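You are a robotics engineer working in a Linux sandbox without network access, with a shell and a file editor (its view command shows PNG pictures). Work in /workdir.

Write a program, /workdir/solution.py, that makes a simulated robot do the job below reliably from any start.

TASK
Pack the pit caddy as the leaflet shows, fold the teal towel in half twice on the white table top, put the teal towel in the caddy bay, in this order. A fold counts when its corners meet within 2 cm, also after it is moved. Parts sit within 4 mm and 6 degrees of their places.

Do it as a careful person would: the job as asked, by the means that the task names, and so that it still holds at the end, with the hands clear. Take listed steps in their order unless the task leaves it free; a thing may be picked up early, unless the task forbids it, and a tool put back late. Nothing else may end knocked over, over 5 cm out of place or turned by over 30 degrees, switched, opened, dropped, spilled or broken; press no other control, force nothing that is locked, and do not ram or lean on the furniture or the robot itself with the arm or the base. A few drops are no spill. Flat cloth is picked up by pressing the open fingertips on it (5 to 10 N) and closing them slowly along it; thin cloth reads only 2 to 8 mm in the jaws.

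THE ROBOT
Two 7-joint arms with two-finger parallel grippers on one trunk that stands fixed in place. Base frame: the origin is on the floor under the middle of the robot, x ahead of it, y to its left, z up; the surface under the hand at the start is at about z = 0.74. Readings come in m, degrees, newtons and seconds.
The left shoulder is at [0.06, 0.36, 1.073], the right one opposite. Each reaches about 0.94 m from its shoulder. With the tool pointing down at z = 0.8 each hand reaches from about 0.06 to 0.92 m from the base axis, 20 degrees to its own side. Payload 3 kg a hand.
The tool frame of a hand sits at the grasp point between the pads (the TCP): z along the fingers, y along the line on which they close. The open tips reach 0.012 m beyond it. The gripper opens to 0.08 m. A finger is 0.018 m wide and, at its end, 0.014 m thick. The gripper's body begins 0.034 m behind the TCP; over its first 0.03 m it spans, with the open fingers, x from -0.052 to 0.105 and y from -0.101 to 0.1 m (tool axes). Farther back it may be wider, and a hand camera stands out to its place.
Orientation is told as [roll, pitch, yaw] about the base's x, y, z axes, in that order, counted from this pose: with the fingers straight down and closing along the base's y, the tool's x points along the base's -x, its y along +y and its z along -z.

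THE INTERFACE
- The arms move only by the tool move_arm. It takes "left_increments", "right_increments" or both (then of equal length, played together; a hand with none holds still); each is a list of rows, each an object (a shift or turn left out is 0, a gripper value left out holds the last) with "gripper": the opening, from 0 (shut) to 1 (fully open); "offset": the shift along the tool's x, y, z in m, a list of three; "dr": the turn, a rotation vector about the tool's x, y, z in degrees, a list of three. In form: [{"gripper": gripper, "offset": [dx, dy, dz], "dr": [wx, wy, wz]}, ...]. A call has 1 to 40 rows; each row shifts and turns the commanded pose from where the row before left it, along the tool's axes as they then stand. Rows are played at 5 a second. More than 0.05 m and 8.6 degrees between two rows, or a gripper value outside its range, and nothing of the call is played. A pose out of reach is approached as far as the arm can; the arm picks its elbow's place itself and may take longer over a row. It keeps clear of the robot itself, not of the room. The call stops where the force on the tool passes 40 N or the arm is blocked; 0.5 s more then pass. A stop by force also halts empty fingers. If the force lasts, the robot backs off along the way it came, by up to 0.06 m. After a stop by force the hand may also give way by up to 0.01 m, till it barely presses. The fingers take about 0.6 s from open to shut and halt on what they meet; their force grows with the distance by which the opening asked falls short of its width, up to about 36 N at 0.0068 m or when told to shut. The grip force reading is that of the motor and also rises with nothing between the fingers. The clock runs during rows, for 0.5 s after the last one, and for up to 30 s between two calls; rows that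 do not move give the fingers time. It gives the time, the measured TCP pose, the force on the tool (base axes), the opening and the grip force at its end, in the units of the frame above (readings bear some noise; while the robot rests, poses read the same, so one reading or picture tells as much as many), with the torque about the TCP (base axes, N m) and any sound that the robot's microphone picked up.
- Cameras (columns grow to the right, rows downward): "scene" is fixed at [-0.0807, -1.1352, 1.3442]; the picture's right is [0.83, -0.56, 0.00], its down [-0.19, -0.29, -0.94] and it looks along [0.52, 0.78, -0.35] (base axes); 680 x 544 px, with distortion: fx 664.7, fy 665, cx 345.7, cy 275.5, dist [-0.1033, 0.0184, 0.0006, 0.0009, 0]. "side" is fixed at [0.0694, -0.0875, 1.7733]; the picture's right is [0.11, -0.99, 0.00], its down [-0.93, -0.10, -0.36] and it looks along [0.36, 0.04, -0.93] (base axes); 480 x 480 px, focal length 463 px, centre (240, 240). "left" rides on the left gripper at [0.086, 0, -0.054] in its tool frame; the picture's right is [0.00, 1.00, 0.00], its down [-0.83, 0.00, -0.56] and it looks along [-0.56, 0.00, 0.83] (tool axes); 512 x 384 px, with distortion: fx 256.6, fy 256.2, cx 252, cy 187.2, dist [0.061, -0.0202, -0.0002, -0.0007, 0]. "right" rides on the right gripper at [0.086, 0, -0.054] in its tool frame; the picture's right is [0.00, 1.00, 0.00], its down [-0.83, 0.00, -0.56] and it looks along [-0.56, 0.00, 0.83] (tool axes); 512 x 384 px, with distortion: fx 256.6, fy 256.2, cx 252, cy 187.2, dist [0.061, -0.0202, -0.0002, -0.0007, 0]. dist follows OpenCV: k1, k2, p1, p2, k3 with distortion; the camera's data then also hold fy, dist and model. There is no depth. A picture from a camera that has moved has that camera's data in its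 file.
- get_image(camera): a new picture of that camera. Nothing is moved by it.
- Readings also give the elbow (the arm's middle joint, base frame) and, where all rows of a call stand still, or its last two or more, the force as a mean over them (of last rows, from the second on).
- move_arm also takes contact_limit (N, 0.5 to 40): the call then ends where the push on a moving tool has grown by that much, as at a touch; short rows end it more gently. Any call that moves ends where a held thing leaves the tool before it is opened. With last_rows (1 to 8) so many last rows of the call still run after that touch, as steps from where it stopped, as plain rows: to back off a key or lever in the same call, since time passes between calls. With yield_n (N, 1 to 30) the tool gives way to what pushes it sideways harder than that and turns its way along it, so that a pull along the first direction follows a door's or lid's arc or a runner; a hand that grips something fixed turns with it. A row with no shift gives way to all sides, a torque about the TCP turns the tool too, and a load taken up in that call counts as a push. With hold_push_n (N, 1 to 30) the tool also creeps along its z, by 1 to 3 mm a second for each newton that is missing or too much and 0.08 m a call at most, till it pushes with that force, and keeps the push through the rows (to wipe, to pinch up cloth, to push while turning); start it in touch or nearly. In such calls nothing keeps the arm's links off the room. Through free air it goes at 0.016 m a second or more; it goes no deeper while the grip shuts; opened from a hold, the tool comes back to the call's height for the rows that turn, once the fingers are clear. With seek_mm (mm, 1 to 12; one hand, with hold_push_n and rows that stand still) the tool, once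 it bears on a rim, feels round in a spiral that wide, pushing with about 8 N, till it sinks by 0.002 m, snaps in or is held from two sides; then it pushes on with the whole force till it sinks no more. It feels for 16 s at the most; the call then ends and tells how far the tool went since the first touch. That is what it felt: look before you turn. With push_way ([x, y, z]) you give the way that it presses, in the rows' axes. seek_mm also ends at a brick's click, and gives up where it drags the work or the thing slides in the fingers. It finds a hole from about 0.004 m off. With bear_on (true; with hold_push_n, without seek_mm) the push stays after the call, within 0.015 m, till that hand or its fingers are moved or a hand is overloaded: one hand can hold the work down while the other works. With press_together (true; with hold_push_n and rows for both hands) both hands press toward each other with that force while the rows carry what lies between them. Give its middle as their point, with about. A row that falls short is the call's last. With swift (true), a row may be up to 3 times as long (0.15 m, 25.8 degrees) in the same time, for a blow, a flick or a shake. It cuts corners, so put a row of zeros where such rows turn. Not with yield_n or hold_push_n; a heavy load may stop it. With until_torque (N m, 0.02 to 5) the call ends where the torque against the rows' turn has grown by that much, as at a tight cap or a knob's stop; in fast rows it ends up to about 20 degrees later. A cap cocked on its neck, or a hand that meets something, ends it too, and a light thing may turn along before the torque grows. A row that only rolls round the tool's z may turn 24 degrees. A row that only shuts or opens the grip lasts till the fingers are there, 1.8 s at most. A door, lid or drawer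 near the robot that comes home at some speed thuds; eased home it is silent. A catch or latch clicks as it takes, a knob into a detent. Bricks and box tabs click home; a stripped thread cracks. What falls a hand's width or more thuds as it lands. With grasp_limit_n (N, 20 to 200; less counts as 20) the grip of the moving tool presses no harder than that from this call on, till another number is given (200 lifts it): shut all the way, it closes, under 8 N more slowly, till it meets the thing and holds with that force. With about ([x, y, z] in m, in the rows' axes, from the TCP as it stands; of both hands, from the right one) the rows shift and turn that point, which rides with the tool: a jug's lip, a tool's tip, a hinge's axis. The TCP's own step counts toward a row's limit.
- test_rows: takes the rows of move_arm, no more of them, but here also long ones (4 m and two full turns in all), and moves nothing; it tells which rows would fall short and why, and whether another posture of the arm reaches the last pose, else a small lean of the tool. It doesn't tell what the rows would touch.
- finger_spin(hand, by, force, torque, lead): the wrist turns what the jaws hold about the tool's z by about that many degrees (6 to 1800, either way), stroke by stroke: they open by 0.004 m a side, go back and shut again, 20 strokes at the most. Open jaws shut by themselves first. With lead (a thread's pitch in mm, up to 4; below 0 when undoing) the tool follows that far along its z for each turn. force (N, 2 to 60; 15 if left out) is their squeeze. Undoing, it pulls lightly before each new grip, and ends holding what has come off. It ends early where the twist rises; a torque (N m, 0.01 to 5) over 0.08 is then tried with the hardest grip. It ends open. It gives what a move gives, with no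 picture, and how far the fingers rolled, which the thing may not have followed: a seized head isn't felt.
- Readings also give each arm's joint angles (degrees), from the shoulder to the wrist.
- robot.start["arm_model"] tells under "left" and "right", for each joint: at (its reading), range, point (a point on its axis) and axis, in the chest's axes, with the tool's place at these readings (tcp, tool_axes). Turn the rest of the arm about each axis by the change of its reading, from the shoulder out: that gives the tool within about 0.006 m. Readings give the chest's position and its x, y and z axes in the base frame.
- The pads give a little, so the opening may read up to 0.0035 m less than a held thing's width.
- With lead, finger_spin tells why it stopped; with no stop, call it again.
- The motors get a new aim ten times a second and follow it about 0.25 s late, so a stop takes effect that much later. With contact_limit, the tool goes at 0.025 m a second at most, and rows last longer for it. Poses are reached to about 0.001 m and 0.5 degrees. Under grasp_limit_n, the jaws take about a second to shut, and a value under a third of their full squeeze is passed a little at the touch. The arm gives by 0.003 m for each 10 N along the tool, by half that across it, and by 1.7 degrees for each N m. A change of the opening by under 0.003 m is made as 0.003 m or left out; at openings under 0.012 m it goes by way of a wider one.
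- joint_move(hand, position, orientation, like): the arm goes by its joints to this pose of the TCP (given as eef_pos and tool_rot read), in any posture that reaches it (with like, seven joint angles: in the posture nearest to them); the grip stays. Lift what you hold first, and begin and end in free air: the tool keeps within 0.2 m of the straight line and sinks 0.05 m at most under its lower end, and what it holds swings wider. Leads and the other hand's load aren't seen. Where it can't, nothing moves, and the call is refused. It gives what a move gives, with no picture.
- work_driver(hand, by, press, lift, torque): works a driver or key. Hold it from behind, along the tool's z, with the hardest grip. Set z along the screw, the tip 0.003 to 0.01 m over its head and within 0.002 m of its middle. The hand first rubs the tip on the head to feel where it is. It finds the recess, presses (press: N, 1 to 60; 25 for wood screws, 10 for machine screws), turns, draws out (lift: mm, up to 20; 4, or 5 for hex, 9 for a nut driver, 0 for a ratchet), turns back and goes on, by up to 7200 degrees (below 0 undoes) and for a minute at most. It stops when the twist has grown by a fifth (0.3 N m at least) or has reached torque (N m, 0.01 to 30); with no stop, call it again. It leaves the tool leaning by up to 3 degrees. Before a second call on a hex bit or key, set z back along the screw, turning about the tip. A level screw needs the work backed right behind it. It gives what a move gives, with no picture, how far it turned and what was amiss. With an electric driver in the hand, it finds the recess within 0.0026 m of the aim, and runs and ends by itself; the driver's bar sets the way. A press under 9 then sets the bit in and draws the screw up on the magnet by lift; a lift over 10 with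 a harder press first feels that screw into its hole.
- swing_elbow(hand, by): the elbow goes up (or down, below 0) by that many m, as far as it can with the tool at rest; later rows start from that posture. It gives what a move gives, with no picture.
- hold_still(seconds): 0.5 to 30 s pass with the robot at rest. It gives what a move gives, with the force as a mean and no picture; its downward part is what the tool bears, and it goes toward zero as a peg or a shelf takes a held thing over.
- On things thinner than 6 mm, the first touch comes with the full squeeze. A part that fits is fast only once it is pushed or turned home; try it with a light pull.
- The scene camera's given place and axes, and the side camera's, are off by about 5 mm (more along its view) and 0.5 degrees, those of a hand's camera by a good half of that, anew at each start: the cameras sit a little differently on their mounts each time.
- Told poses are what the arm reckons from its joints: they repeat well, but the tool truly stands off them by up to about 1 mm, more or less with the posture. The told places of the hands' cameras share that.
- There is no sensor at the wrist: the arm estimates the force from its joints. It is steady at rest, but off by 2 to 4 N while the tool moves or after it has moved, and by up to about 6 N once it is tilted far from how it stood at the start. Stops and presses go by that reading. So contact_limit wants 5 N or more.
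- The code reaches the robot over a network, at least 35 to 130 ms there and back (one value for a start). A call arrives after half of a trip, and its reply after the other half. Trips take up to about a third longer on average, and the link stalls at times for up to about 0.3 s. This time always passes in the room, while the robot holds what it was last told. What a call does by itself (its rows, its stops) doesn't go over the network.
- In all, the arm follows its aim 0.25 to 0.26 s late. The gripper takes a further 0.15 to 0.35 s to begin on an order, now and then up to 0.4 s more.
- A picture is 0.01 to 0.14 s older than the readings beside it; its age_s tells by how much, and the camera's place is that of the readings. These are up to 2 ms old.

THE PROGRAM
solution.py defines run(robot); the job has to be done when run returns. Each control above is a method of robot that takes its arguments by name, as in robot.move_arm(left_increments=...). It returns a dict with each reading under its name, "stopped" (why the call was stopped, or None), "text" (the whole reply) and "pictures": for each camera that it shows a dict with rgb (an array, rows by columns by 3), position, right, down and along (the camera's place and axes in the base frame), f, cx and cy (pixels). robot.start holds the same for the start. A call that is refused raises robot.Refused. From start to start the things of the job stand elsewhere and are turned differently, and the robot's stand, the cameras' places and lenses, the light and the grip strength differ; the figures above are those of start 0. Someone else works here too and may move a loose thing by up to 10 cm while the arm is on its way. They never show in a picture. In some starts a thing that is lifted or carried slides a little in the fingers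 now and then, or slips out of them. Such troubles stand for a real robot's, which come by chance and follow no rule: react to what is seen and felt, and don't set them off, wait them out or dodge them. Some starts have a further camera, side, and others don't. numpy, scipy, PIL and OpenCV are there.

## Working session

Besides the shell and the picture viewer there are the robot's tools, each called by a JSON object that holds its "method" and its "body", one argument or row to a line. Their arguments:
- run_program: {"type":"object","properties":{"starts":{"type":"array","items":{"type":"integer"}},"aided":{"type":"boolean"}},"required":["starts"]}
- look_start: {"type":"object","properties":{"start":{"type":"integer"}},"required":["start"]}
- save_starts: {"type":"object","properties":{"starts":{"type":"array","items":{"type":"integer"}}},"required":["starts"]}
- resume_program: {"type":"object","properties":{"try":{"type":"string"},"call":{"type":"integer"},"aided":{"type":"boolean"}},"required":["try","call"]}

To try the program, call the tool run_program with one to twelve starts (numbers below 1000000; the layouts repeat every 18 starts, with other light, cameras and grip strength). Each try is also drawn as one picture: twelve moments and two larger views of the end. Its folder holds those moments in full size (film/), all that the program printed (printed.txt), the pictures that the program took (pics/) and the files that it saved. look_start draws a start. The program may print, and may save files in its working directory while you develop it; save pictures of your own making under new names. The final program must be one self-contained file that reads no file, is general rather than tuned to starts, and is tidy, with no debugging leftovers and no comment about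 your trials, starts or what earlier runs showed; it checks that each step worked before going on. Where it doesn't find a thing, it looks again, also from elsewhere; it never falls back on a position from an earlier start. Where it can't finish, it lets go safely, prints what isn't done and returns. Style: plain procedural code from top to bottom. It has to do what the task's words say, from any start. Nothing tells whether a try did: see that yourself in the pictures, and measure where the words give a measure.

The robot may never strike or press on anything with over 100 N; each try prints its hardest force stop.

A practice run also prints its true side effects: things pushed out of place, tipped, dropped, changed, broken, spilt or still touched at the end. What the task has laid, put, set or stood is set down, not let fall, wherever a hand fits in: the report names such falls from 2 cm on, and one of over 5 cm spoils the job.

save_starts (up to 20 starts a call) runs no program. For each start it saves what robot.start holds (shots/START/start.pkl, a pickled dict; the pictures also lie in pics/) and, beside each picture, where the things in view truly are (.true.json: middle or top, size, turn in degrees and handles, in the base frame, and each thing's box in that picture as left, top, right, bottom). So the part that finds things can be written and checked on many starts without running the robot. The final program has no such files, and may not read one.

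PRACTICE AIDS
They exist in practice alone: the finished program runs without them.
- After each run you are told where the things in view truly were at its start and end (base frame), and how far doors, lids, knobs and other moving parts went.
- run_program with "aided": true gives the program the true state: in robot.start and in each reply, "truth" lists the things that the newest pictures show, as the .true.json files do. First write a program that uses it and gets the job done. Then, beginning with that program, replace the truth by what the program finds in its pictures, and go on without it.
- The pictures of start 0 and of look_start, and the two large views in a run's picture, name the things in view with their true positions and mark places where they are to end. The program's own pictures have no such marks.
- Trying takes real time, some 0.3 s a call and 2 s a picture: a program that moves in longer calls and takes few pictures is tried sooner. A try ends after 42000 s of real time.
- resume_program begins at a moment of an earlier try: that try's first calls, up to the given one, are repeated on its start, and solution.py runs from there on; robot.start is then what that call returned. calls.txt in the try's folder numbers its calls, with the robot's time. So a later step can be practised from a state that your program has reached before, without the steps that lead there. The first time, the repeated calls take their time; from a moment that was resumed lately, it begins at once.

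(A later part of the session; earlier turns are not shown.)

View /workdir/w/a.png

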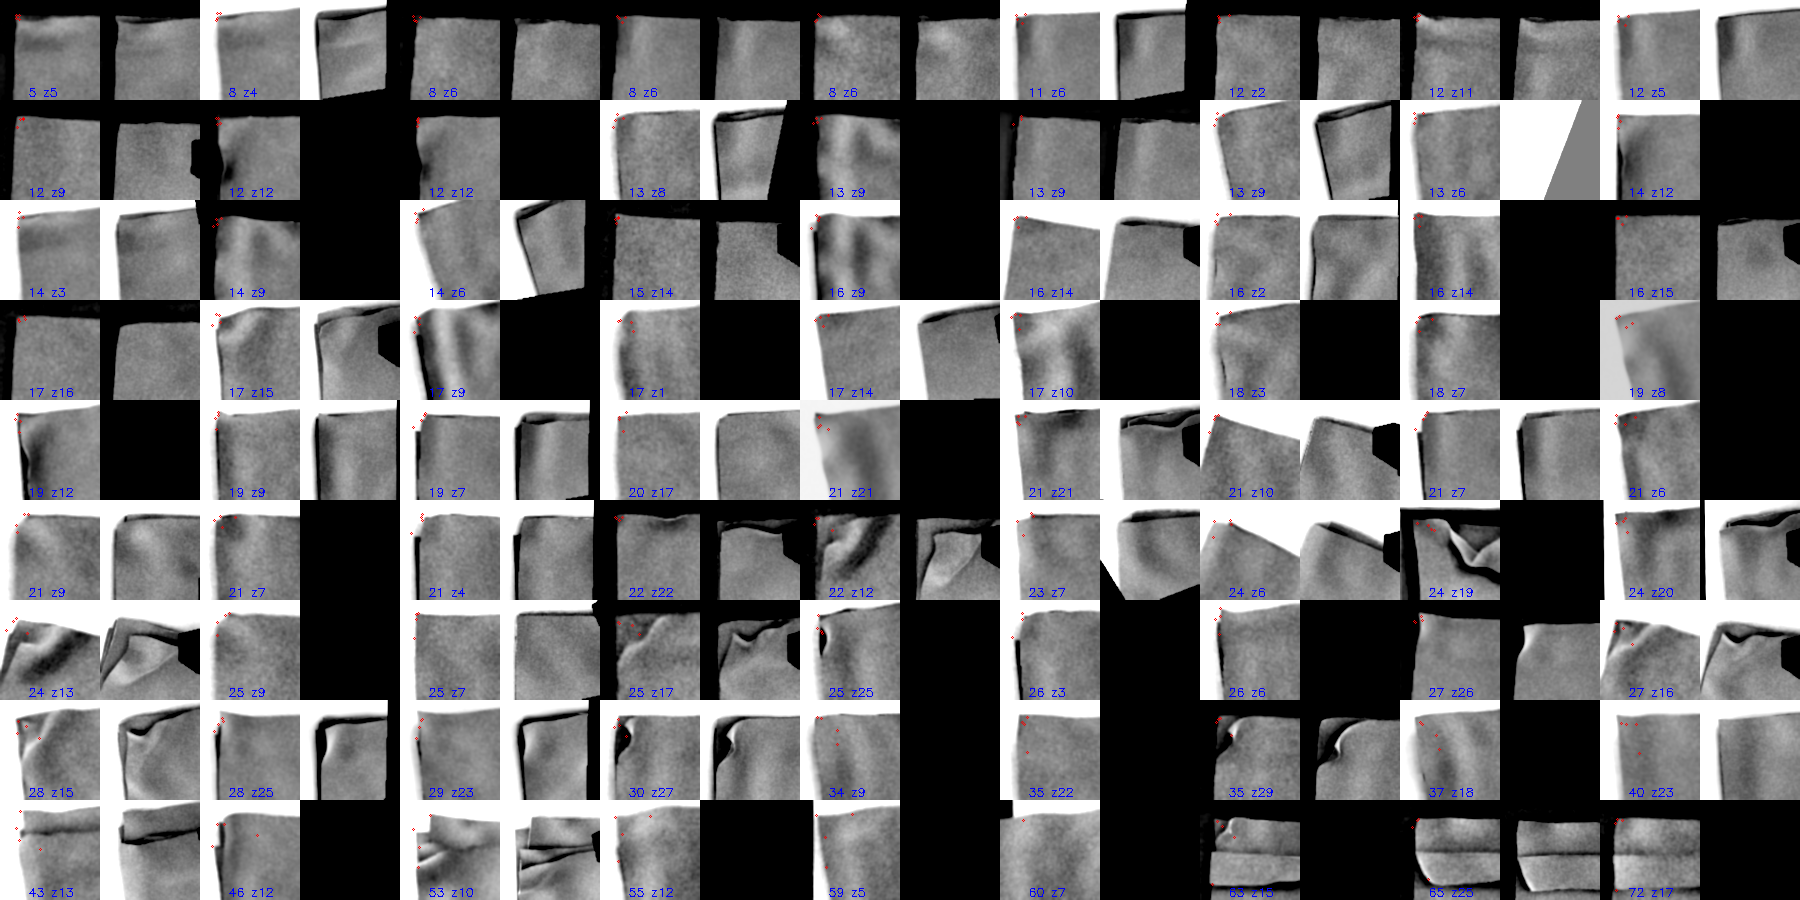

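```bash
cd /workdir; wc -l src/*.py; cat src/h_towel_see.py
```

```text
    80 src/a_base.py
   201 src/b_cam.py
   195 src/c_move.py
   100 src/d_world.py
   280 src/e_find.py
   131 src/f_survey.py
   354 src/g_pack.py
   251 src/h_towel_see.py
   403 src/i_towel.py
   289 src/j_fold.py
    13 src/y_run.py
  2297 total


# ---------------------------------------------------------------- seeing the towel

TOWEL_LONG, TOWEL_SHORT = 0.389, 0.275
OUTLINE_GAP = 0.002


def plan_view(views, name, low, high, gap, height=0.002):
    """A layer as seen from above on a level: one map for each view, NaN where it doesn't show."""
    xs, ys = np.arange(low[0], high[0], gap), np.arange(low[1], high[1], gap)
    cells = lattice(xs, ys, [state["table"] + height])
    return np.array([sample(layer(view, name), project(view, cells)).reshape(len(xs), len(ys)) for view in views])


def towel_outline(views, low, high, gap=0.001, height=0.002):
    """The outline of the teal patch that the views agree on, counterclockwise; or None."""
    teal = np.nan_to_num(np.fmin.reduce(plan_view(views, "teal", low, high, gap, height)))
    teal = cv2.morphologyEx(cv2.GaussianBlur(teal, (0, 0), 0.8), cv2.MORPH_CLOSE, np.ones((5, 5), np.uint8))
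    patches, _ = cv2.findContours(np.uint8(teal > 0.45), cv2.RETR_EXTERNAL, cv2.CHAIN_APPROX_NONE)
    patch = max(patches, key=cv2.contourArea, default=None)
    if patch is None or cv2.contourArea(patch) * gap ** 2 < 0.001:
        return None
    line = ndimage.gaussian_filter1d(patch[:, 0, ::-1] * gap + np.asarray(low)[:2], 1.5, axis=0, mode="wrap")
    line = line[::int(np.sign(area_of(line)))]
    along = np.r_[0, np.cumsum(length(np.diff(line, axis=0)))]
    return np.c_[tuple(np.interp(np.arange(0, along[-1], OUTLINE_GAP), along, line[:, k]) for k in (0, 1))]


def area_of(outline):
    return np.sum(outline[:, 0] * np.roll(outline[:, 1], -1) - outline[:, 1] * np.roll(outline[:, 0], -1)) / 2


def left_of(way):
    return np.asarray(way)[..., ::-1] * [-1, 1]


def straight_run(points):
    """The line along which these points set out: a point on it, its way, and how far they keep to it."""
    for count in range(8, min(len(points), 30), 2):
        middle = points[2:count].mean(axis=0)
        way = unit((points[2:count] - middle).T @ np.arange(count - 2))
        if count > 8 and np.abs((points[2:count] - middle) @ left_of(way)).max() > 0.0015:
            break
        run = middle, way, count * OUTLINE_GAP
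    return run


def flatness(views, tip, inward):
    """How evenly the cloth is shaded behind a corner, from 0 (in folds) to 1 (flat)."""
    reach, aside = lattice(span(0.012, 0.065, 0.003), span(-25, 25, 5)).T
    points = np.c_[tip + reach[:, None] * direction(heading(inward) + aside), 0 * reach + state["table"] + 0.002]
    shades = [np.log(sample(cv2.GaussianBlur(layer(view, "bright"), (0, 0), 1), project(view, points)) + 0.001)
              for view in views]
    return ramp(np.mean([shade.std() for shade in shades if np.isfinite(shade).all()] or 1), 0.12, 0.06)


def corners_of(outline, views):
    """The outline's pointed places, each with the odds of its being a corner of the towel, the likeliest first."""
    tiny, sharp, pointed, wide = (wrap(heading(np.roll(outline, -reach, axis=0) - outline)
                                       - heading(outline - np.roll(outline, reach, axis=0))) for reach in (4, 8, 20, 40))
    ahead = (outline - outline.mean(axis=0)) @ state["way"]
    odds = np.exp(1.3 * ramp(tiny, 20, 70) + 1.4 * ramp(pointed, 30, 120) + 0.011 * wide
                  + 28 * area_of(outline) - 6 * ahead - 3.6) * np.where(ahead > 0.02, 0.05 ** bool(state["folds"]), 1)
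    corners = []
    for index in np.flatnonzero((sharp > 25) & (sharp == ndimage.maximum_filter1d(sharp, 21, mode="wrap"))):
        onward = np.roll(outline, -index, axis=0)
        (a, way_a, run_a), (b, way_b, run_b) = straight_run(onward), straight_run(np.roll(onward[::-1], 1, axis=0))
        angle = (heading(way_b) - heading(way_a)) % 360
        tip = a + way_a * np.linalg.lstsq(np.c_[way_a, -way_b], b - a, rcond=None)[0][0]
        inward = direction(heading(way_a) + angle / 2)
        square = (np.exp(-((angle - 92) / 18) ** 2) * ramp(length(outline - tip).min(), 0.008, 0.004)
                  * (0.4 + 0.3 * ramp(run_a, 0.016, 0.05) + 0.3 * ramp(run_b, 0.016, 0.05))) > 0.25
        if not square:
            tip, inward = onward[0], left_of(unit(onward[12] - onward[-12]))
        corners.append({"tip": tip, "inward": inward, "square": square, "score": odds[index] / (1 + odds[index]),
                        "flat": flatness(views, tip, inward) > 0.4 and state["folds"] < 2})
    return sorted(corners, key=lambda corner: -corner["score"])


def rectangle_of(outline):
    """The four corners of the outline's straight sides, counterclockwise from a long side; and its worst stray."""
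    corners = cv2.boxPoints(cv2.minAreaRect(np.float32(outline))).astype(float)
    corners = corners[::int(np.sign(area_of(corners)))]
    if length(corners[1] - corners[0]) < length(corners[2] - corners[1]):
        corners = np.roll(corners, 1, axis=0)
    for _ in range(3):
        normals = left_of(unit(np.roll(corners, -1, axis=0) - corners))
        off = dot(outline[:, None] - corners, normals)
        side = off.argmin(axis=1)
        lines = [cv2.fitLine(np.float32(outline[side == k] * 1000), cv2.DIST_HUBER, 0, 0.01, 0.01).ravel()
                 for k in range(4) if np.sum(side == k) > 5]
        if len(lines) < 4:
            break
        corners = np.array([a[2:] + a[:2] * np.linalg.lstsq(np.c_[a[:2], -b[:2]], b[2:] - a[2:], rcond=None)[0][0]
                            for a, b in zip(np.roll(lines, 1, axis=0), lines)], float) / 1000
    missing = length(outline[:, None] - corners).min(axis=0).max()
    return corners, max(np.abs(off.min(axis=1)).max(), missing * 0.7)


def free_hems(outline, way):
    """The long hems that lie straight at their full length, each as its two ends, counterclockwise.

    A side that was held may be folded in, so only the one that trailed along this way counts,
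    unless the towel shows its full width. The corners themselves may be curled.
    """
    corners, hems = rectangle_of(outline)[0], []
    for first, second in (corners[:2], corners[2:]):
        ahead = unit(second - first)
        along, depth = (outline - first) @ ahead, (outline - first) @ left_of(ahead)
        flanks = [along[(depth > 0.03) & (depth < 0.09) & (side * (along - TOWEL_LONG / 2) > 0)] for side in (-1, 1)]
        if min(map(len, flanks)) < 20 or max(map(np.ptp, flanks)) > 0.02:
            continue
        start, end = map(np.median, flanks)
        base = depth[(depth < 0.1) & (along > start + 0.045) & (along < end - 0.045)]
        tucked = TOWEL_SHORT - np.median(depth[depth > 0.16].tolist() or 0)
        if (abs(end - start - TOWEL_LONG) < 0.018 and len(base) and np.abs(base).max() < 0.013
                and -0.02 < tucked < (0.1 if left_of(ahead) @ way > 0.7 else 0.022)):
            hems.append(first + np.outer([start, end], ahead))
    return hems


def hem_corners(outline, hem):
    """The hem's ends as corners to scoop it up by, moved along it to where it isn't curled."""
    ahead = unit(hem[1] - hem[0])
    along = (outline[np.abs((outline - hem[0]) @ left_of(ahead)) < 0.005] - hem[0]) @ ahead
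    tips = hem[0] + np.outer(np.clip([along.min(), along.max()], 0, length(hem[1] - hem[0])), ahead)
    return [{"tip": tip, "inward": unit(left_of(ahead) + side * ahead), "square": True, "flat": True, "score": 3.0}
            for tip, side in zip(tips, (1, -1))]


def tips_of(outline):
    """Where the sides of the spread towel meet, counterclockwise from a long side, and how much cloth lacks at each."""
    corners, tips = rectangle_of(outline)[0], []
    for corner, *ends in zip(corners, np.roll(corners, 1, axis=0), np.roll(corners, -1, axis=0)):
        sides = unit(np.array(ends) - corner)
        spots = (outline - corner) @ np.linalg.pinv(sides)
        flanks = [spots[(np.abs(spots[:, 1 - k] - 0.045) < 0.02) & (spots[:, k] < 0.015), k] for k in (0, 1)]
        tips.append(corner + [np.median(flank.tolist() or 0) for flank in flanks] @ sides)
    tips = np.array(tips)
    short = np.tile([TOWEL_LONG, TOWEL_SHORT], 2) - 0.009 - length(np.roll(tips, -1, axis=0) - tips)
    return tips, np.max([length(outline[:, None] - tips).min(axis=0), short, np.roll(short, 1)], axis=0)


def loop_of(outline, way, along, across, ragged):
    """The middle and the outward way of the folded side that led along this way; None unless the fold is neat.

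    Neat is a rectangle of about this size along that side and across it. If the corners of the
    layers don't meet, one layer stands out and the rectangle is too large or too ragged.
    """
    corners, stray = rectangle_of(outline)
    sides = np.roll(corners, -1, axis=0) - corners
    lead = (-left_of(unit(sides)) @ way).argmax()
    excess = length(np.roll(sides, -lead, axis=0)) - [along, across] * 2
    if stray > ragged or excess.max() > 0.010 or excess.min() < -0.021:
        return None
    outward = unit(-left_of(sides[lead] - sides[lead - 2]))
    return corners.mean(axis=0) + outward * ((corners[lead] + sides[lead] / 2 - corners.mean(axis=0)) @ outward), outward


def edge_near(view, spot, outward):
    """The towel's edge where it is expected at this spot, as seen from near; None if it isn't there."""
    steps = np.arange(-0.025, 0.0251, 0.0005)
    spots = spot + steps[:, None, None] * outward + span(-0.015, 0.015, 0.003)[:, None] * left_of(outward)
    points = np.dstack([spots, np.full(spots.shape[:2], state["table"] + 0.003)])
    teal = np.nan_to_num(sample(layer(view, "teal"), project(view, points))) > 0.45
    if teal[:20].mean() < 0.7 or teal[-20:].mean() > 0.3:
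        return None
    return spot + outward * np.median(steps[-1 - teal[::-1].argmax(axis=0)])


def work_area():
    """The low and high corner of the part of the table where the towel is looked for."""
    x, y = state["walls"] - ROOM
    return np.array([state.get("front", x - 0.30), y - 0.95]), np.array([x + 0.48, y + 0.2])


def centre_of(outline):
    return (outline.min(axis=0) + outline.max(axis=0)) / 2


def front_edge(views):
    """Where the white table top begins."""
    x, y = state["walls"] - ROOM
    white = np.nan_to_num(plan_view(views, "white", [x - 0.3, y - 0.65], [x, y - 0.2], 0.002)).max(axis=0)
    return x - 0.294 + 0.002 * np.flatnonzero(white.mean(axis=1) < 0.3).max(initial=0)


def chart_table(robot):
    """Notes where the towel and the other heap of cloth lie, and how much room each spot of the table has."""
    x, y = state["walls"] - ROOM
    spots = (("right", 0.0, -0.88, 20), ("right", 0.1, -0.5, 5), ("left", 0.0, -0.3, 20))
    views = [look_from(robot, hand, np.array([x + ahead, y + aside, state["table"] + 0.36, 0, pitch, 0]))
             for hand, ahead, aside, pitch in spots]
    state.setdefault("front", front_edge(views))
    low, high = work_area()
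    outline = towel_outline(views, low, high)
    if outline is None:
        raise Unfinished("the towel was not found")
    state["towel"] = centre_of(outline)
    cells = lattice(np.arange(low[0], high[0], 0.01), np.arange(low[1], high[1], 0.01), [state["table"]])
    state["heaps"] = {"shirt": heap_cloud(views, "yellow", cells[cells[:, 1] < y - 0.25], 0.10)}
    bare = np.nan_to_num([plan_view(views, name, low, high, 0.01) for name in ("white", "teal")]).max(axis=(0, 1))
    bare = ndimage.binary_closing(np.pad(bare > 0.4, 2), iterations=2)
    to_rim = ndimage.distance_transform_edt(bare)[2:-2, 2:-2] * 0.01 - 0.02
    to_things = cKDTree(obstacles()[:, :2]).query(cells[:, :2])[0].reshape(to_rim.shape)
    state["room"] = np.minimum(2 * to_rim, to_things)


def room_at(spots):
    return np.nan_to_num(sample(state["room"].T, (spots[..., :2] - work_area()[0]) / 0.01))


def stand_back(robot):
    """Takes the hands up and away from each other, and raises the elbows."""
    aims = state["aim"]
    apart = min(aims["left"][1] - aims["right"][1] - 0.34, 0)
    ways = {hand: [roomy(hand, np.r_[aims[hand][0], aims[hand][1] + share * apart * (hand == "right"),
                                     max(aims[hand][2], state["table"] + height), aims[hand][3:]])
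                   for share, height in ((0.3, 0.16), (1, SAFE_HEIGHT))] for hand in HANDS}
    if move(robot, ways):
        for hand in HANDS[::-1] * 2:
            go(robot, hand, ways[hand][1], step=0.02)
    for hand in HANDS:
        note(robot.swing_elbow(hand=hand, by=0.2))
    unwind(robot)


def see_towel(robot):
    """Looks at the towel from two sides; returns its outline and its likely corners."""
    def vantage():
        return np.clip(state["towel"], [0.45, -0.4], [0.6, 0.15])

    for _ in range(3):
        stand_back(robot)
        x, y = vantage()
        poses = {hand: roomy(hand, [x - 0.09 * side, y + 0.145 * side, state["table"] + 0.36, 0, -3, -90 * side])
                 for hand, side in SIDE.items()}
        if move(robot, abreast(poses), opening=0.08):
            park(robot)
        views = [look(robot, hand) for hand in HANDS]
        outline = towel_outline(views, *work_area())
        if outline is None:
            chart_table(robot)
            continue
        state["towel"] = centre_of(outline)
        if abs(vantage()[1] - y) < max(0.26 - np.ptp(outline[:, 1]) / 2, 0.035):
            break
    if outline is None:
        raise Unfinished("the towel was not found")
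    return outline, corners_of(outline, views)
```

```bash
cd /workdir; cat src/i_towel.py
```

```text
# ---------------------------------------------------------------- handling the towel

NIP_OPENING, NIP_PUSH, FINGERTIP = 0.045, 5.5, np.array([0.018, 0.014, 0.012])
FLAP = 0.038  # A hem is scooped up with one fingertip beside it and the other one this far in.
NIP_PITCHES = (-15, 12)
STROKE_ROLL = 1.2
NEAT_TIP = 0.0085  # A corner that falls short by more than this is curled or folded in.
MOST_ASKEW = 105  # The line between the hands may turn this far before the arms cross.


def fingertips_down(spot, yaw, pitch):
    """The poses at which the lowest line of the fingertips lies on the table, midway over the spot."""
    spot, yaw, pitch = np.asarray(spot, float), np.asarray(yaw, float), np.asarray(pitch, float)
    edge, (cos, sin) = np.sign(pitch) * FINGERTIP[0] / 2, np.moveaxis(direction(pitch), -1, 0)
    place = spot - direction(yaw) * (edge * cos - FINGERTIP[2] * sin)[..., None]
    height = state["table"] + FINGERTIP[2] * cos + edge * sin
    return np.stack(np.broadcast_arrays(place[..., 0], place[..., 1], height, 0.0, pitch, yaw), -1)


def abreast(goals, starts=None):
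    """Ways to the goals on which two hands swing round each other, so that neither crosses the other's place."""
    ways = {hand: segment((starts or state["aim"])[hand], goal, 5) for hand, goal in goals.items()}
    if len(goals) == 2:
        middles, gaps = (ways["left"] + ways["right"])[:, :2] / 2, (ways["left"] - ways["right"])[[0, -1], :2]
        halves = direction(90 + segment(*wrap(heading(gaps) - 90), 5)) * segment(*length(gaps), 5)[:, None] / 2
        for hand in goals:
            ways[hand][:, :2] = middles + SIDE[hand] * halves
    return {hand: way[1:] for hand, way in ways.items()}


def corner_nips(hand, corner, facing):
    """Poses for pinching a corner, with the hand facing about that way.

    A flat corner is scooped up from outside. Where the cloth lies in folds, the fingers close across
    the tip, so that they catch nothing else.
    """
    if corner["flat"]:
        closings = heading(corner["inward"]) + np.array([-44, 0, 44]) * (1 if corner["square"] else 0.6)
        spots = corner["tip"] + 0.017 * corner["inward"] + direction(closings) * (FLAP - NIP_OPENING / 2 - 0.012)
    else:
        closings = heading(corner["inward"]) + np.array([65, 90, 115])
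        spots = np.tile(corner["tip"] + 0.026 * corner["inward"], (3, 1))
    yaws = wrist_yaw(hand, spots, facing + wrap(closings - 90 - facing, 180))[0]
    return np.vstack([fingertips_down(spots, yaws, pitch) for pitch in NIP_PITCHES])


def cramped(hand, spots):
    """From 0 to 1, how near these spots are to the shoulder, where the arm presses less gently."""
    return ramp(length(spots[..., :2] - SHOULDERS[hand][:2]), 0.53, 0.35)


def can_nip(hand, pose):
    return pose[0] > state["front"] + 0.03 and length(pose[:2] - SHOULDERS[hand][:2]) > 0.34


def make_way(robot, hands):
    """Takes the other hand to its resting place if only one is to work."""
    if len(hands) == 1:
        hop(robot, {OTHER[hand]: rest_pose(OTHER[hand]) for hand in hands}, opening=0.08)


def free_hands(poses, cloud, opening=NIP_OPENING, margin=0.012):
    return all(clearance(raised(pose, 0.003), opening, cloud) > margin for pose in poses)


def nip(robot, poses, inward=None):
    """Presses the open fingertips on the cloth, pinches it up and takes them off the table.

    Given the way from a hem into the cloth, the inner finger stays put and the outer one goes the whole way.
    """
    def rise(by):
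        move(robot, {hand: [raised(state["aim"][hand], by)] for hand in poses})

    def rows(hand):
        width = state["width"][hand]
        count = int(np.ceil(width / 0.005 - 0.1))
        slide = 0 if inward is None else np.sign(tool_axes(poses[hand])[:2, 1] @ inward) * width / count / 2
        closing = [{"gripper": float(opening / 0.08), "offset": [0, float(slide), 0]}
                   for opening in np.linspace(width, 0, count + 1)[1:]]
        return [{}] * 3 + closing + [{}]

    if move(robot, {hand: [raised(pose, 0.03)] for hand, pose in poses.items()}, step=0.03):
        return False
    trust_readings(*poses)
    if move(robot, {hand: [raised(pose, 0.005)] for hand, pose in poses.items()}, contact_limit=8) == "out of reach":
        return False
    down = unit(sum(-UP @ tool_axes(pose) for pose in poses.values()))
    reply = robot.move_arm(**{hand + "_increments": rows(hand) for hand in poses},
                           hold_push_n=NIP_PUSH, push_way=down.tolist(), grasp_limit_n=200)
    note(reply, exact=poses)
    if reply["stopped"]:
        rise(0.002)
        note(robot.move_arm(**{hand + "_increments": [{"gripper": 0.0}] for hand in poses}))
    rise(0.006)
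    return all(map(has_cloth, poses))


def has_cloth(hand, layers=1):
    """Whether at least so many layers of cloth lie between the fingers."""
    return {1: 0.0007, 4: 0.003}[layers] < state["width"][hand] < 0.03


def leave_cloth(robot, hands, opening=0.06):
    if hands:
        note(robot.move_arm(**{hand + "_increments": [{"gripper": opening / 0.08}] for hand in hands}))
        move(robot, {hand: [raised(state["aim"][hand], 0.06)] for hand in hands}, step=0.02)


def take_cloth(robot, poses, scoops):
    """Pinches the cloth with each hand at its pose; lets go again unless all of them get hold of it.

    A scooped hem that reads thick is only wedged between the fingers, and is taken anew.
    """
    for hand, pose in poses.items():
        for thickest in (0.007 if hand in scoops else 1, 1, 1):
            if nip(robot, {hand: pose}) and state["width"][hand] < thickest:
                break
            leave_cloth(robot, [hand], NIP_OPENING)
        else:
            leave_cloth(robot, list(poses))
            return False
    return True


def pair_merit(outline, first, second):
    """How much it promises to lift the towel by these two points of its outline.

    The ends of a side are best, those of a long one once the towel is fairly open. The ends of a
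    diagonal lead nowhere, and neither does the same span twice running, unless it is a whole long side.
    """
    gap = length(second - first)
    beside = (outline - first) @ left_of(unit(second - first))
    is_side = ramp(min(beside.max(), -beside.min()), 0.06, 0.015) * ramp(gap, 0.42, 0.395)
    diagonal = ramp(gap / length(outline[::5, None] - outline[::5]).max(), 0.85, 1)
    is_long = ramp(gap, 0.28, 0.32)
    repeated = gap < TOWEL_LONG - 0.02 and -0.01 < gap - state["spacing"] < 0.06
    promise = is_side * (1 - 0.8 * diagonal) * (1 + 1.5 * is_long * ramp(area_of(outline), 0.06, 0.08))
    return (0.01 + 0.29 * ramp(area_of(outline), 0.09, 0.07) + promise) * (1 - 0.65 * repeated) * ramp(gap, 0.06, 0.2)


def inner_spots(outline):
    spots = lattice(*map(span, outline.min(axis=0), outline.max(axis=0), (0.025, 0.025)))
    return spots[[cv2.pointPolygonTest(np.float32(outline), spot, True) > 0.006 for spot in spots.tolist()]]


def ground_at(spot):
    """How far over the table cloth lies here."""
    return CADDY_FLOOR * (np.abs(caddy_spots(spot)) < CADDY_HALF).all()


def plan_lift(robot, outline, corners):
    """Chooses two corners to lift the towel by, or else one, or else any spot; returns each hand's corner and pose.

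    A little chance is mixed in, so that a choice that leads nowhere isn't made over and over.
    """
    plans, cloud = [], obstacles()
    corners = [(corner, corner["score"] * state["dice"].uniform(0.75, 1.25)) for corner in corners[:7]]
    for (left, left_score), (right, right_score) in permutations(corners, 2):
        gap = left["tip"] - right["tip"]
        if length(gap) > 0.17 and abs(wrap(heading(gap) - 90)) < MOST_ASKEW:
            facings, picks = {"left": heading(-gap), "right": heading(gap)}, dict(zip(HANDS, (left, right)))
            poses = {hand: corner_nips(hand, picks[hand], facings[hand])[order]
                     for hand, order in zip(HANDS, lattice(range(6), range(6)).T)}
            loads = effort({hand: np.stack([poses[hand], raised(poses[hand], 0.12)], 1) for hand in HANDS}, apart=0.12)
            square = sum(direction(2 * (poses[hand][:, 5] - facings[hand]))[:, 0] for hand in HANDS)
            ease = (0.66 + 0.17 * square) * (1 - 0.2 * sum(cramped(hand, poses[hand]) for hand in HANDS))
            merits = left_score * right_score * pair_merit(outline, left["tip"], right["tip"]) * ease
            plans += [(merits[k], loads[k], picks, {hand: poses[hand][k] for hand in HANDS}) for k in range(len(loads))]
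    for hand, (corner, score), facing in product(HANDS, corners, (-90, 90)):
        plans += [(0.012 * score, effort({hand: np.array([pose, raised(pose, 0.12)])}), {hand: corner}, {hand: pose})
                  for pose in corner_nips(hand, corner, facing)]
    for hand, spot, yaw in product(HANDS, inner_spots(outline), (-90, 0, 90)):
        pose = raised(fingertips_down(spot, state["caddy"][2] + yaw, NIP_PITCHES[1]), ground_at(spot))
        plans.append((1e-7 / length(spot - corners[0][0]["tip"]), effort({hand: pose[None]}), {}, {hand: pose}))
    tests = Counter()
    for _, load, picks, poses in sorted(plans, key=lambda plan: -plan[0] * (1 - 0.35 * plan[1])):
        handy = load < 1 and all(can_nip(hand, pose) for hand, pose in poses.items())
        sort = (bool(picks), *poses)
        if handy and tests[sort] < 12 and free_hands(poses.values(), cloud):
            tests[sort] += 1
            make_way(robot, poses)
            if can_approach(robot, poses):
                return picks, poses
    return {}, {}


def approach(poses, height=0.26):
    """The ways on which the hands, from high over the table, come to hover over these poses."""
    ways = abreast({hand: at_height(pose, height) for hand, pose in poses.items()})
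    return {hand: np.array([*ways[hand], raised(pose, 0.12)]) for hand, pose in poses.items()}


def can_approach(robot, poses, height=0.26):
    ways = approach(poses, height)
    return effort(ways) < 1.15 and in_reach(robot, {hand: [*ways[hand], raised(poses[hand], 0.003)] for hand in poses})


# Hanging cloth is laid along a course: how far the hands have travelled, and how high the fingertips are.
# A frame tells where: the place at which the hands' middle ends, the heading square to the line between
# the hands, and the lead, which is 1 if they travel along that heading and -1 if against it.

def travel(frames):
    return direction(frames[..., 2]) * frames[..., 3:]


def free_frames(headings, leads, depth, width):
    """The frames in which cloth of this size lands on the bare table, with a cost for lack of room."""
    x, y = state["walls"] - ROOM
    frames = lattice(span(x - 0.14, x + 0.31, 0.025), span(y - 0.66, y - 0.16, 0.025), headings, leads)
    rim = lattice(np.linspace(-depth, 0.04, 5), np.linspace(-width / 2, width / 2, 5))
    ahead = travel(frames)[:, None]
    room = room_at(frames[:, None, :2] + ahead * rim[:, :1] + left_of(ahead) * rim[:, 1:]).min(axis=1)
    return frames[room > 0.01], 4 * np.maximum(0.08 - room[room > 0.01], 0)


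def lay_ways(frames, pitches, spacing, course):
    ahead, ways = travel(frames)[:, None], {}
    for hand, pitch in pitches.items():
        spots = (frames[:, None, :2] + ahead * (course[:, :1] - course[-1, 0])
                 + left_of(direction(frames[:, 2:3])) * SIDE[hand] * spacing / 2)
        yaw = wrist_yaw(hand, frames, frames[:, 2] - 90 * SIDE[hand])[0]
        ways[hand] = fingertips_down(spots, yaw[:, None], pitch) + course[:, 1:] * np.eye(6)[2]
        ways[hand][..., :2] = spots
    return ways


def rate_lays(frames, costs, hands, spacing, course, tilts=(NIP_PITCHES, NIP_PITCHES), apart=0.09):
    """The frames that the arms can manage, each with its cost and the hands' ways."""
    lays = []
    for pitches in lattice(*tilts[:len(hands)]) if len(frames) else ():
        ways = lay_ways(frames, dict(zip(hands, pitches)), spacing, course)
        idle = {hand: np.broadcast_to(state["aim"][hand], (len(frames), len(course), 6)) for hand in HANDS}
        loads = effort({**idle, **ways}, apart)
        lays += [(costs[k] + max(loads[k], 0.3) - 0.002 * sum(pitches), frames[k],
                  {hand: ways[hand][k] for hand in ways}) for k in np.flatnonzero(loads < 1.1)]
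    return lays


def reach_lay(robot, lays):
    """Takes the hanging cloth to the start of the best lay that is free and in reach; returns the ways on, or None."""
    cloud, tried = obstacles(), []
    for _, frame, ways in sorted(lays, key=lambda lay: lay[0])[:1500]:
        if len(tried) > 14 or any(length((frame - other) * [1, 1, 0.003, 1]) < 0.04 for other in tried):
            continue
        if all(free_hands(way[:0:-1], cloud) for way in ways.values()):
            tried.append(frame)
            lead_in = abreast({hand: way[0] for hand, way in ways.items()})
            if (effort(lead_in) < max(effort(ways), 0.95) + 0.2
                    and in_reach(robot, {hand: [*lead_in[hand], *way[1:]] for hand, way in ways.items()})):
                state.update(way=travel(frame), towel=frame[:2].copy())
                return None if move(robot, lead_in, step=0.02) else {hand: way[1:] for hand, way in ways.items()}
    return None


def give_up(robot):
    """Lowers whatever cloth the hands hold to the table and leaves it there."""
    hands = [hand for hand in HANDS if has_cloth(hand)]
    for height in np.arange(0.03, SAFE_HEIGHT, 0.03) if hands else ():
        lowered = {hand: [at_height(state["aim"][hand], height)] for hand in hands}
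        if all(free_hands(way, obstacles()) for way in lowered.values()):
            move(robot, lowered, step=0.02)
            state["towel"] = np.mean([state["aim"][hand][:2] for hand in hands], axis=0)
            break
    leave_cloth(robot, hands)
    state.update(folds=0, way=np.zeros(2))


def lift(robot, hands, height):
    """Lifts the cloth gently; False if a hand has lost it."""
    move(robot, {hand: [at_height(state["aim"][hand], height)] for hand in hands}, step=0.018)
    return all(has_cloth(hand) for hand in hands)


def pull_taut(robot, widest):
    """Moves the hands apart till the cloth between them is straight; returns their distance."""
    def apart(by, **options):
        way = np.r_[unit((state["aim"]["left"] - state["aim"]["right"])[:2]), 0, 0, 0, 0]
        move(robot, {hand: [state["aim"][hand] + way * SIDE[hand] * by / 2] for hand in HANDS}, **options)

    def spacing():
        return length((state["pose"]["left"] - state["pose"]["right"])[:2])

    apart(widest - spacing(), step=0.0035, contact_limit=5)
    apart(-0.008)
    return spacing()


def hang_out(robot, hands):
    """Holds the towel up over the middle of the free table; returns the hands that still have it and their distance."""
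    if not lift(robot, hands, 0.2 if len(hands) == 2 else 0.36):
        return go_on_alone(robot, hands)
    gap = length((state["aim"]["left"] - state["aim"]["right"])[:2])
    half, height = (gap / 2 - 0.005, 0.4) if len(hands) == 2 else (0.05, 0.48)
    middle = np.array([0.48, state["walls"][1] - ROOM[1] - 0.42, state["table"] + height, 0, -15, 0])
    move(robot, abreast({hand: middle + SIDE[hand] * np.array([0, half, 0, 0, 0, -90]) for hand in hands}), step=0.03)
    spacing = pull_taut(robot, 0.46) if len(hands) == 2 and all(map(has_cloth, hands)) else 0.0
    return (hands, spacing) if all(map(has_cloth, hands)) else go_on_alone(robot, hands)


def go_on_alone(robot, hands):
    """Takes a hand that has lost the towel out of the way, and hangs the towel from the other one."""
    for hand in filter(has_cloth, hands):
        make_way(robot, [hand])
        return hang_out(robot, [hand])
    return [], 0.0


def lift_towel(robot, outline, corners):
    """Lifts the towel by two corners, or else by one, and lets it hang.

    Returns the hands that hold it, their distance, and to which side of them the hem hangs out:
    from -2 to 2, with 1 for each flat corner whose flap points ahead.
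    """
    picks, poses = plan_lift(robot, outline, corners)
    scoops, state["folds"] = [hand for hand in picks if picks[hand]["flat"]], 0
    if not poses or move(robot, approach(poses), opening=NIP_OPENING) or not take_cloth(robot, poses, scoops):
        return [], 0.0, 0.0
    hands, state["spacing"] = hang_out(robot, list(poses))
    flaps = [-SIDE[hand] * np.sign(picks[hand]["inward"] @ direction(poses[hand][5] + 90)) * (1 if hand in scoops else 0.5)
             for hand in hands if picks]
    return hands, state["spacing"], sum(flaps)


def pair_effort(first, second):
    """How hard it would be to pinch cloth at both of these places at once; from about 1 on it can't be done."""
    things, efforts = cKDTree(obstacles()), []
    for spots, pitches in product(((first, second), (second, first)), lattice(NIP_PITCHES, NIP_PITCHES)):
        poses = {hand: fingertips_down(spot, wrist_yaw(hand, spot, heading(other - spot))[0], pitch)[:, None]
                 for hand, spot, other, pitch in zip(HANDS, spots, spots[::-1], pitches)}
        troubles = [effort(poses, apart=0.11), (np.abs(wrap(heading(spots[0] - spots[1]) - 90)) - 65) / (MOST_ASKEW - 65)]
        for hand, spot in zip(HANDS, spots):
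            room = things.query(arm_points(hand, poses[hand])[:, 0, -3:], distance_upper_bound=0.1)[0].min(axis=1)
            troubles += [(0.1 - room) / 0.05, (0.07 - room_at(spot)) / 0.05, cramped(hand, spot)]
        efforts.append(np.max(troubles, axis=0) + 0.004 * sum(pitches - NIP_PITCHES[0]))
    return np.min(efforts, axis=0)


def flat_lays(hands, spacing, flaps, hang, share):
    """The ways of laying the hanging towel out, rated also by how well it can be taken next.

    Its lower end meets the table at a slant, so that it trails and isn't folded under.
    """
    course = np.array([[0, hang + 0.03], [0.08, hang - 0.02], [(hang + 0.05) * share, 0.012 if abs(flaps) == 2 else 0.03]])
    headings = np.arange(-60, 61, 10) if spacing else np.arange(-180, 180, 15)
    frames, costs = free_frames(headings, [-1, 1], course[-1, 0] - 0.03, max(spacing + 0.05, 0.2))
    lays = rate_lays(frames, costs + 0.3 * flaps ** 2 * (frames[:, 3] * flaps < 0), hands, spacing, course)
    frames = np.reshape([frame for _, frame, _ in lays], (-1, 4))
    held, back, aside = frames[:, :2], -hang * travel(frames), spacing / 2 * left_of(travel(frames))
    if spacing > TOWEL_SHORT:
        middle, end = (pair_effort(held + part * back + aside, held + part * back - aside) for part in (0.45, 1))
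        later = np.maximum(middle, (middle + end) / 2)
    else:
        later = np.min([pair_effort(held + side * aside, held + side * aside + back) for side in (-1, 1)], axis=0)
    slack = (1 - share) * (14 if spacing > TOWEL_SHORT else 3)
    return [(cost + slack + 2 * max(load, 0.3), *rest) for (cost, *rest), load in zip(lays, later)]


def lay_flat(robot, hands, spacing, flaps, turn_over):
    """Lays the hanging towel out, at its full length if there is room, and if it can with the side up that is asked."""
    hang = np.interp(spacing, [0, 0.1, 0.24, 0.35], [0.42, 0.36, 0.36, 0.24 if abs(flaps) == 2 else 0.255])
    for shares in ((1.0, 0.85), (0.6,)):
        ways = reach_lay(robot, [lay for share in shares
                                 for lay in flat_lays(hands, spacing, -flaps if turn_over else flaps, hang, share)])
        if ways and not move(robot, ways, step=0.014):
            state["towel"] -= state["way"] * hang / 2
            return leave_cloth(robot, hands)
    give_up(robot)


def stroke(robot, hand, pose, outward):
    """Presses the shut fingertips on the cloth and opens them: one holds it down, the other skims outward over it."""
    side = float(np.sign(tool_axes(pose)[:2, 1] @ outward))
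    pose = pose + [0, 0, 0, STROKE_ROLL * side, 0, 0]
    if hop(robot, {hand: raised(pose, 0.16)}, opening=0) or go(robot, hand, raised(pose, 0.025), step=0.03):
        return False
    trust_readings(hand)
    go(robot, hand, raised(pose, 0.006), contact_limit=8)
    skim = [{"gripper": part, "offset": [0, side * 0.04 / 9, 0]} for part in np.linspace(0, 1, 10)[1:].tolist()]
    note(robot.move_arm(**{hand + "_increments": [{}] * 4 + skim + [{}]}, hold_push_n=5,
                        push_way=(-UP @ tool_axes(pose)).tolist()), exact=[hand])
    return not go(robot, hand, raised(state["aim"][hand], 0.16))


def smooth_corner(robot, tip, outward, reach=0.07):
    """Strokes a corner flat from so far inside it; False if no hand gets there."""
    plans, cloud = [], obstacles()
    for hand, askew, back, side, pitch in product(HANDS, (0, -30, 30), (0, 0.02), (-90, 90), (0, -8, 8)):
        way = direction(heading(outward) + askew)
        spot = tip - 0.01 * outward - (reach + back - 0.01) * way
        pose = raised(fingertips_down(spot, wrist_yaw(hand, spot, heading(way) + side)[0], pitch), ground_at(spot))
        poses = np.array([pose, pose + np.r_[0.04 * way, 0, 0, 0, 0]])
        load = effort({hand: poses})
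        if load < 1.3 and can_nip(hand, pose):
            cost = max(load, 0.5) + 0.4 * cramped(hand, spot) + 0.02 * abs(pitch) + 0.007 * abs(askew) + 12 * back
            plans.append((cost + 0.0005 * abs(pose[5] - state["aim"][hand][5]), hand, poses, way))
    for _, hand, (pose, end), way in sorted(plans, key=lambda plan: plan[0]):
        if free_hands([pose], cloud, 0, 0.004) and free_hands([end], cloud, 0.08, 0.004):
            make_way(robot, [hand])
            if in_reach(robot, {hand: [raised(pose, 0.16), raised(pose, 0.003), raised(end, 0.003)]}):
                return stroke(robot, hand, pose, way)
    return False
```

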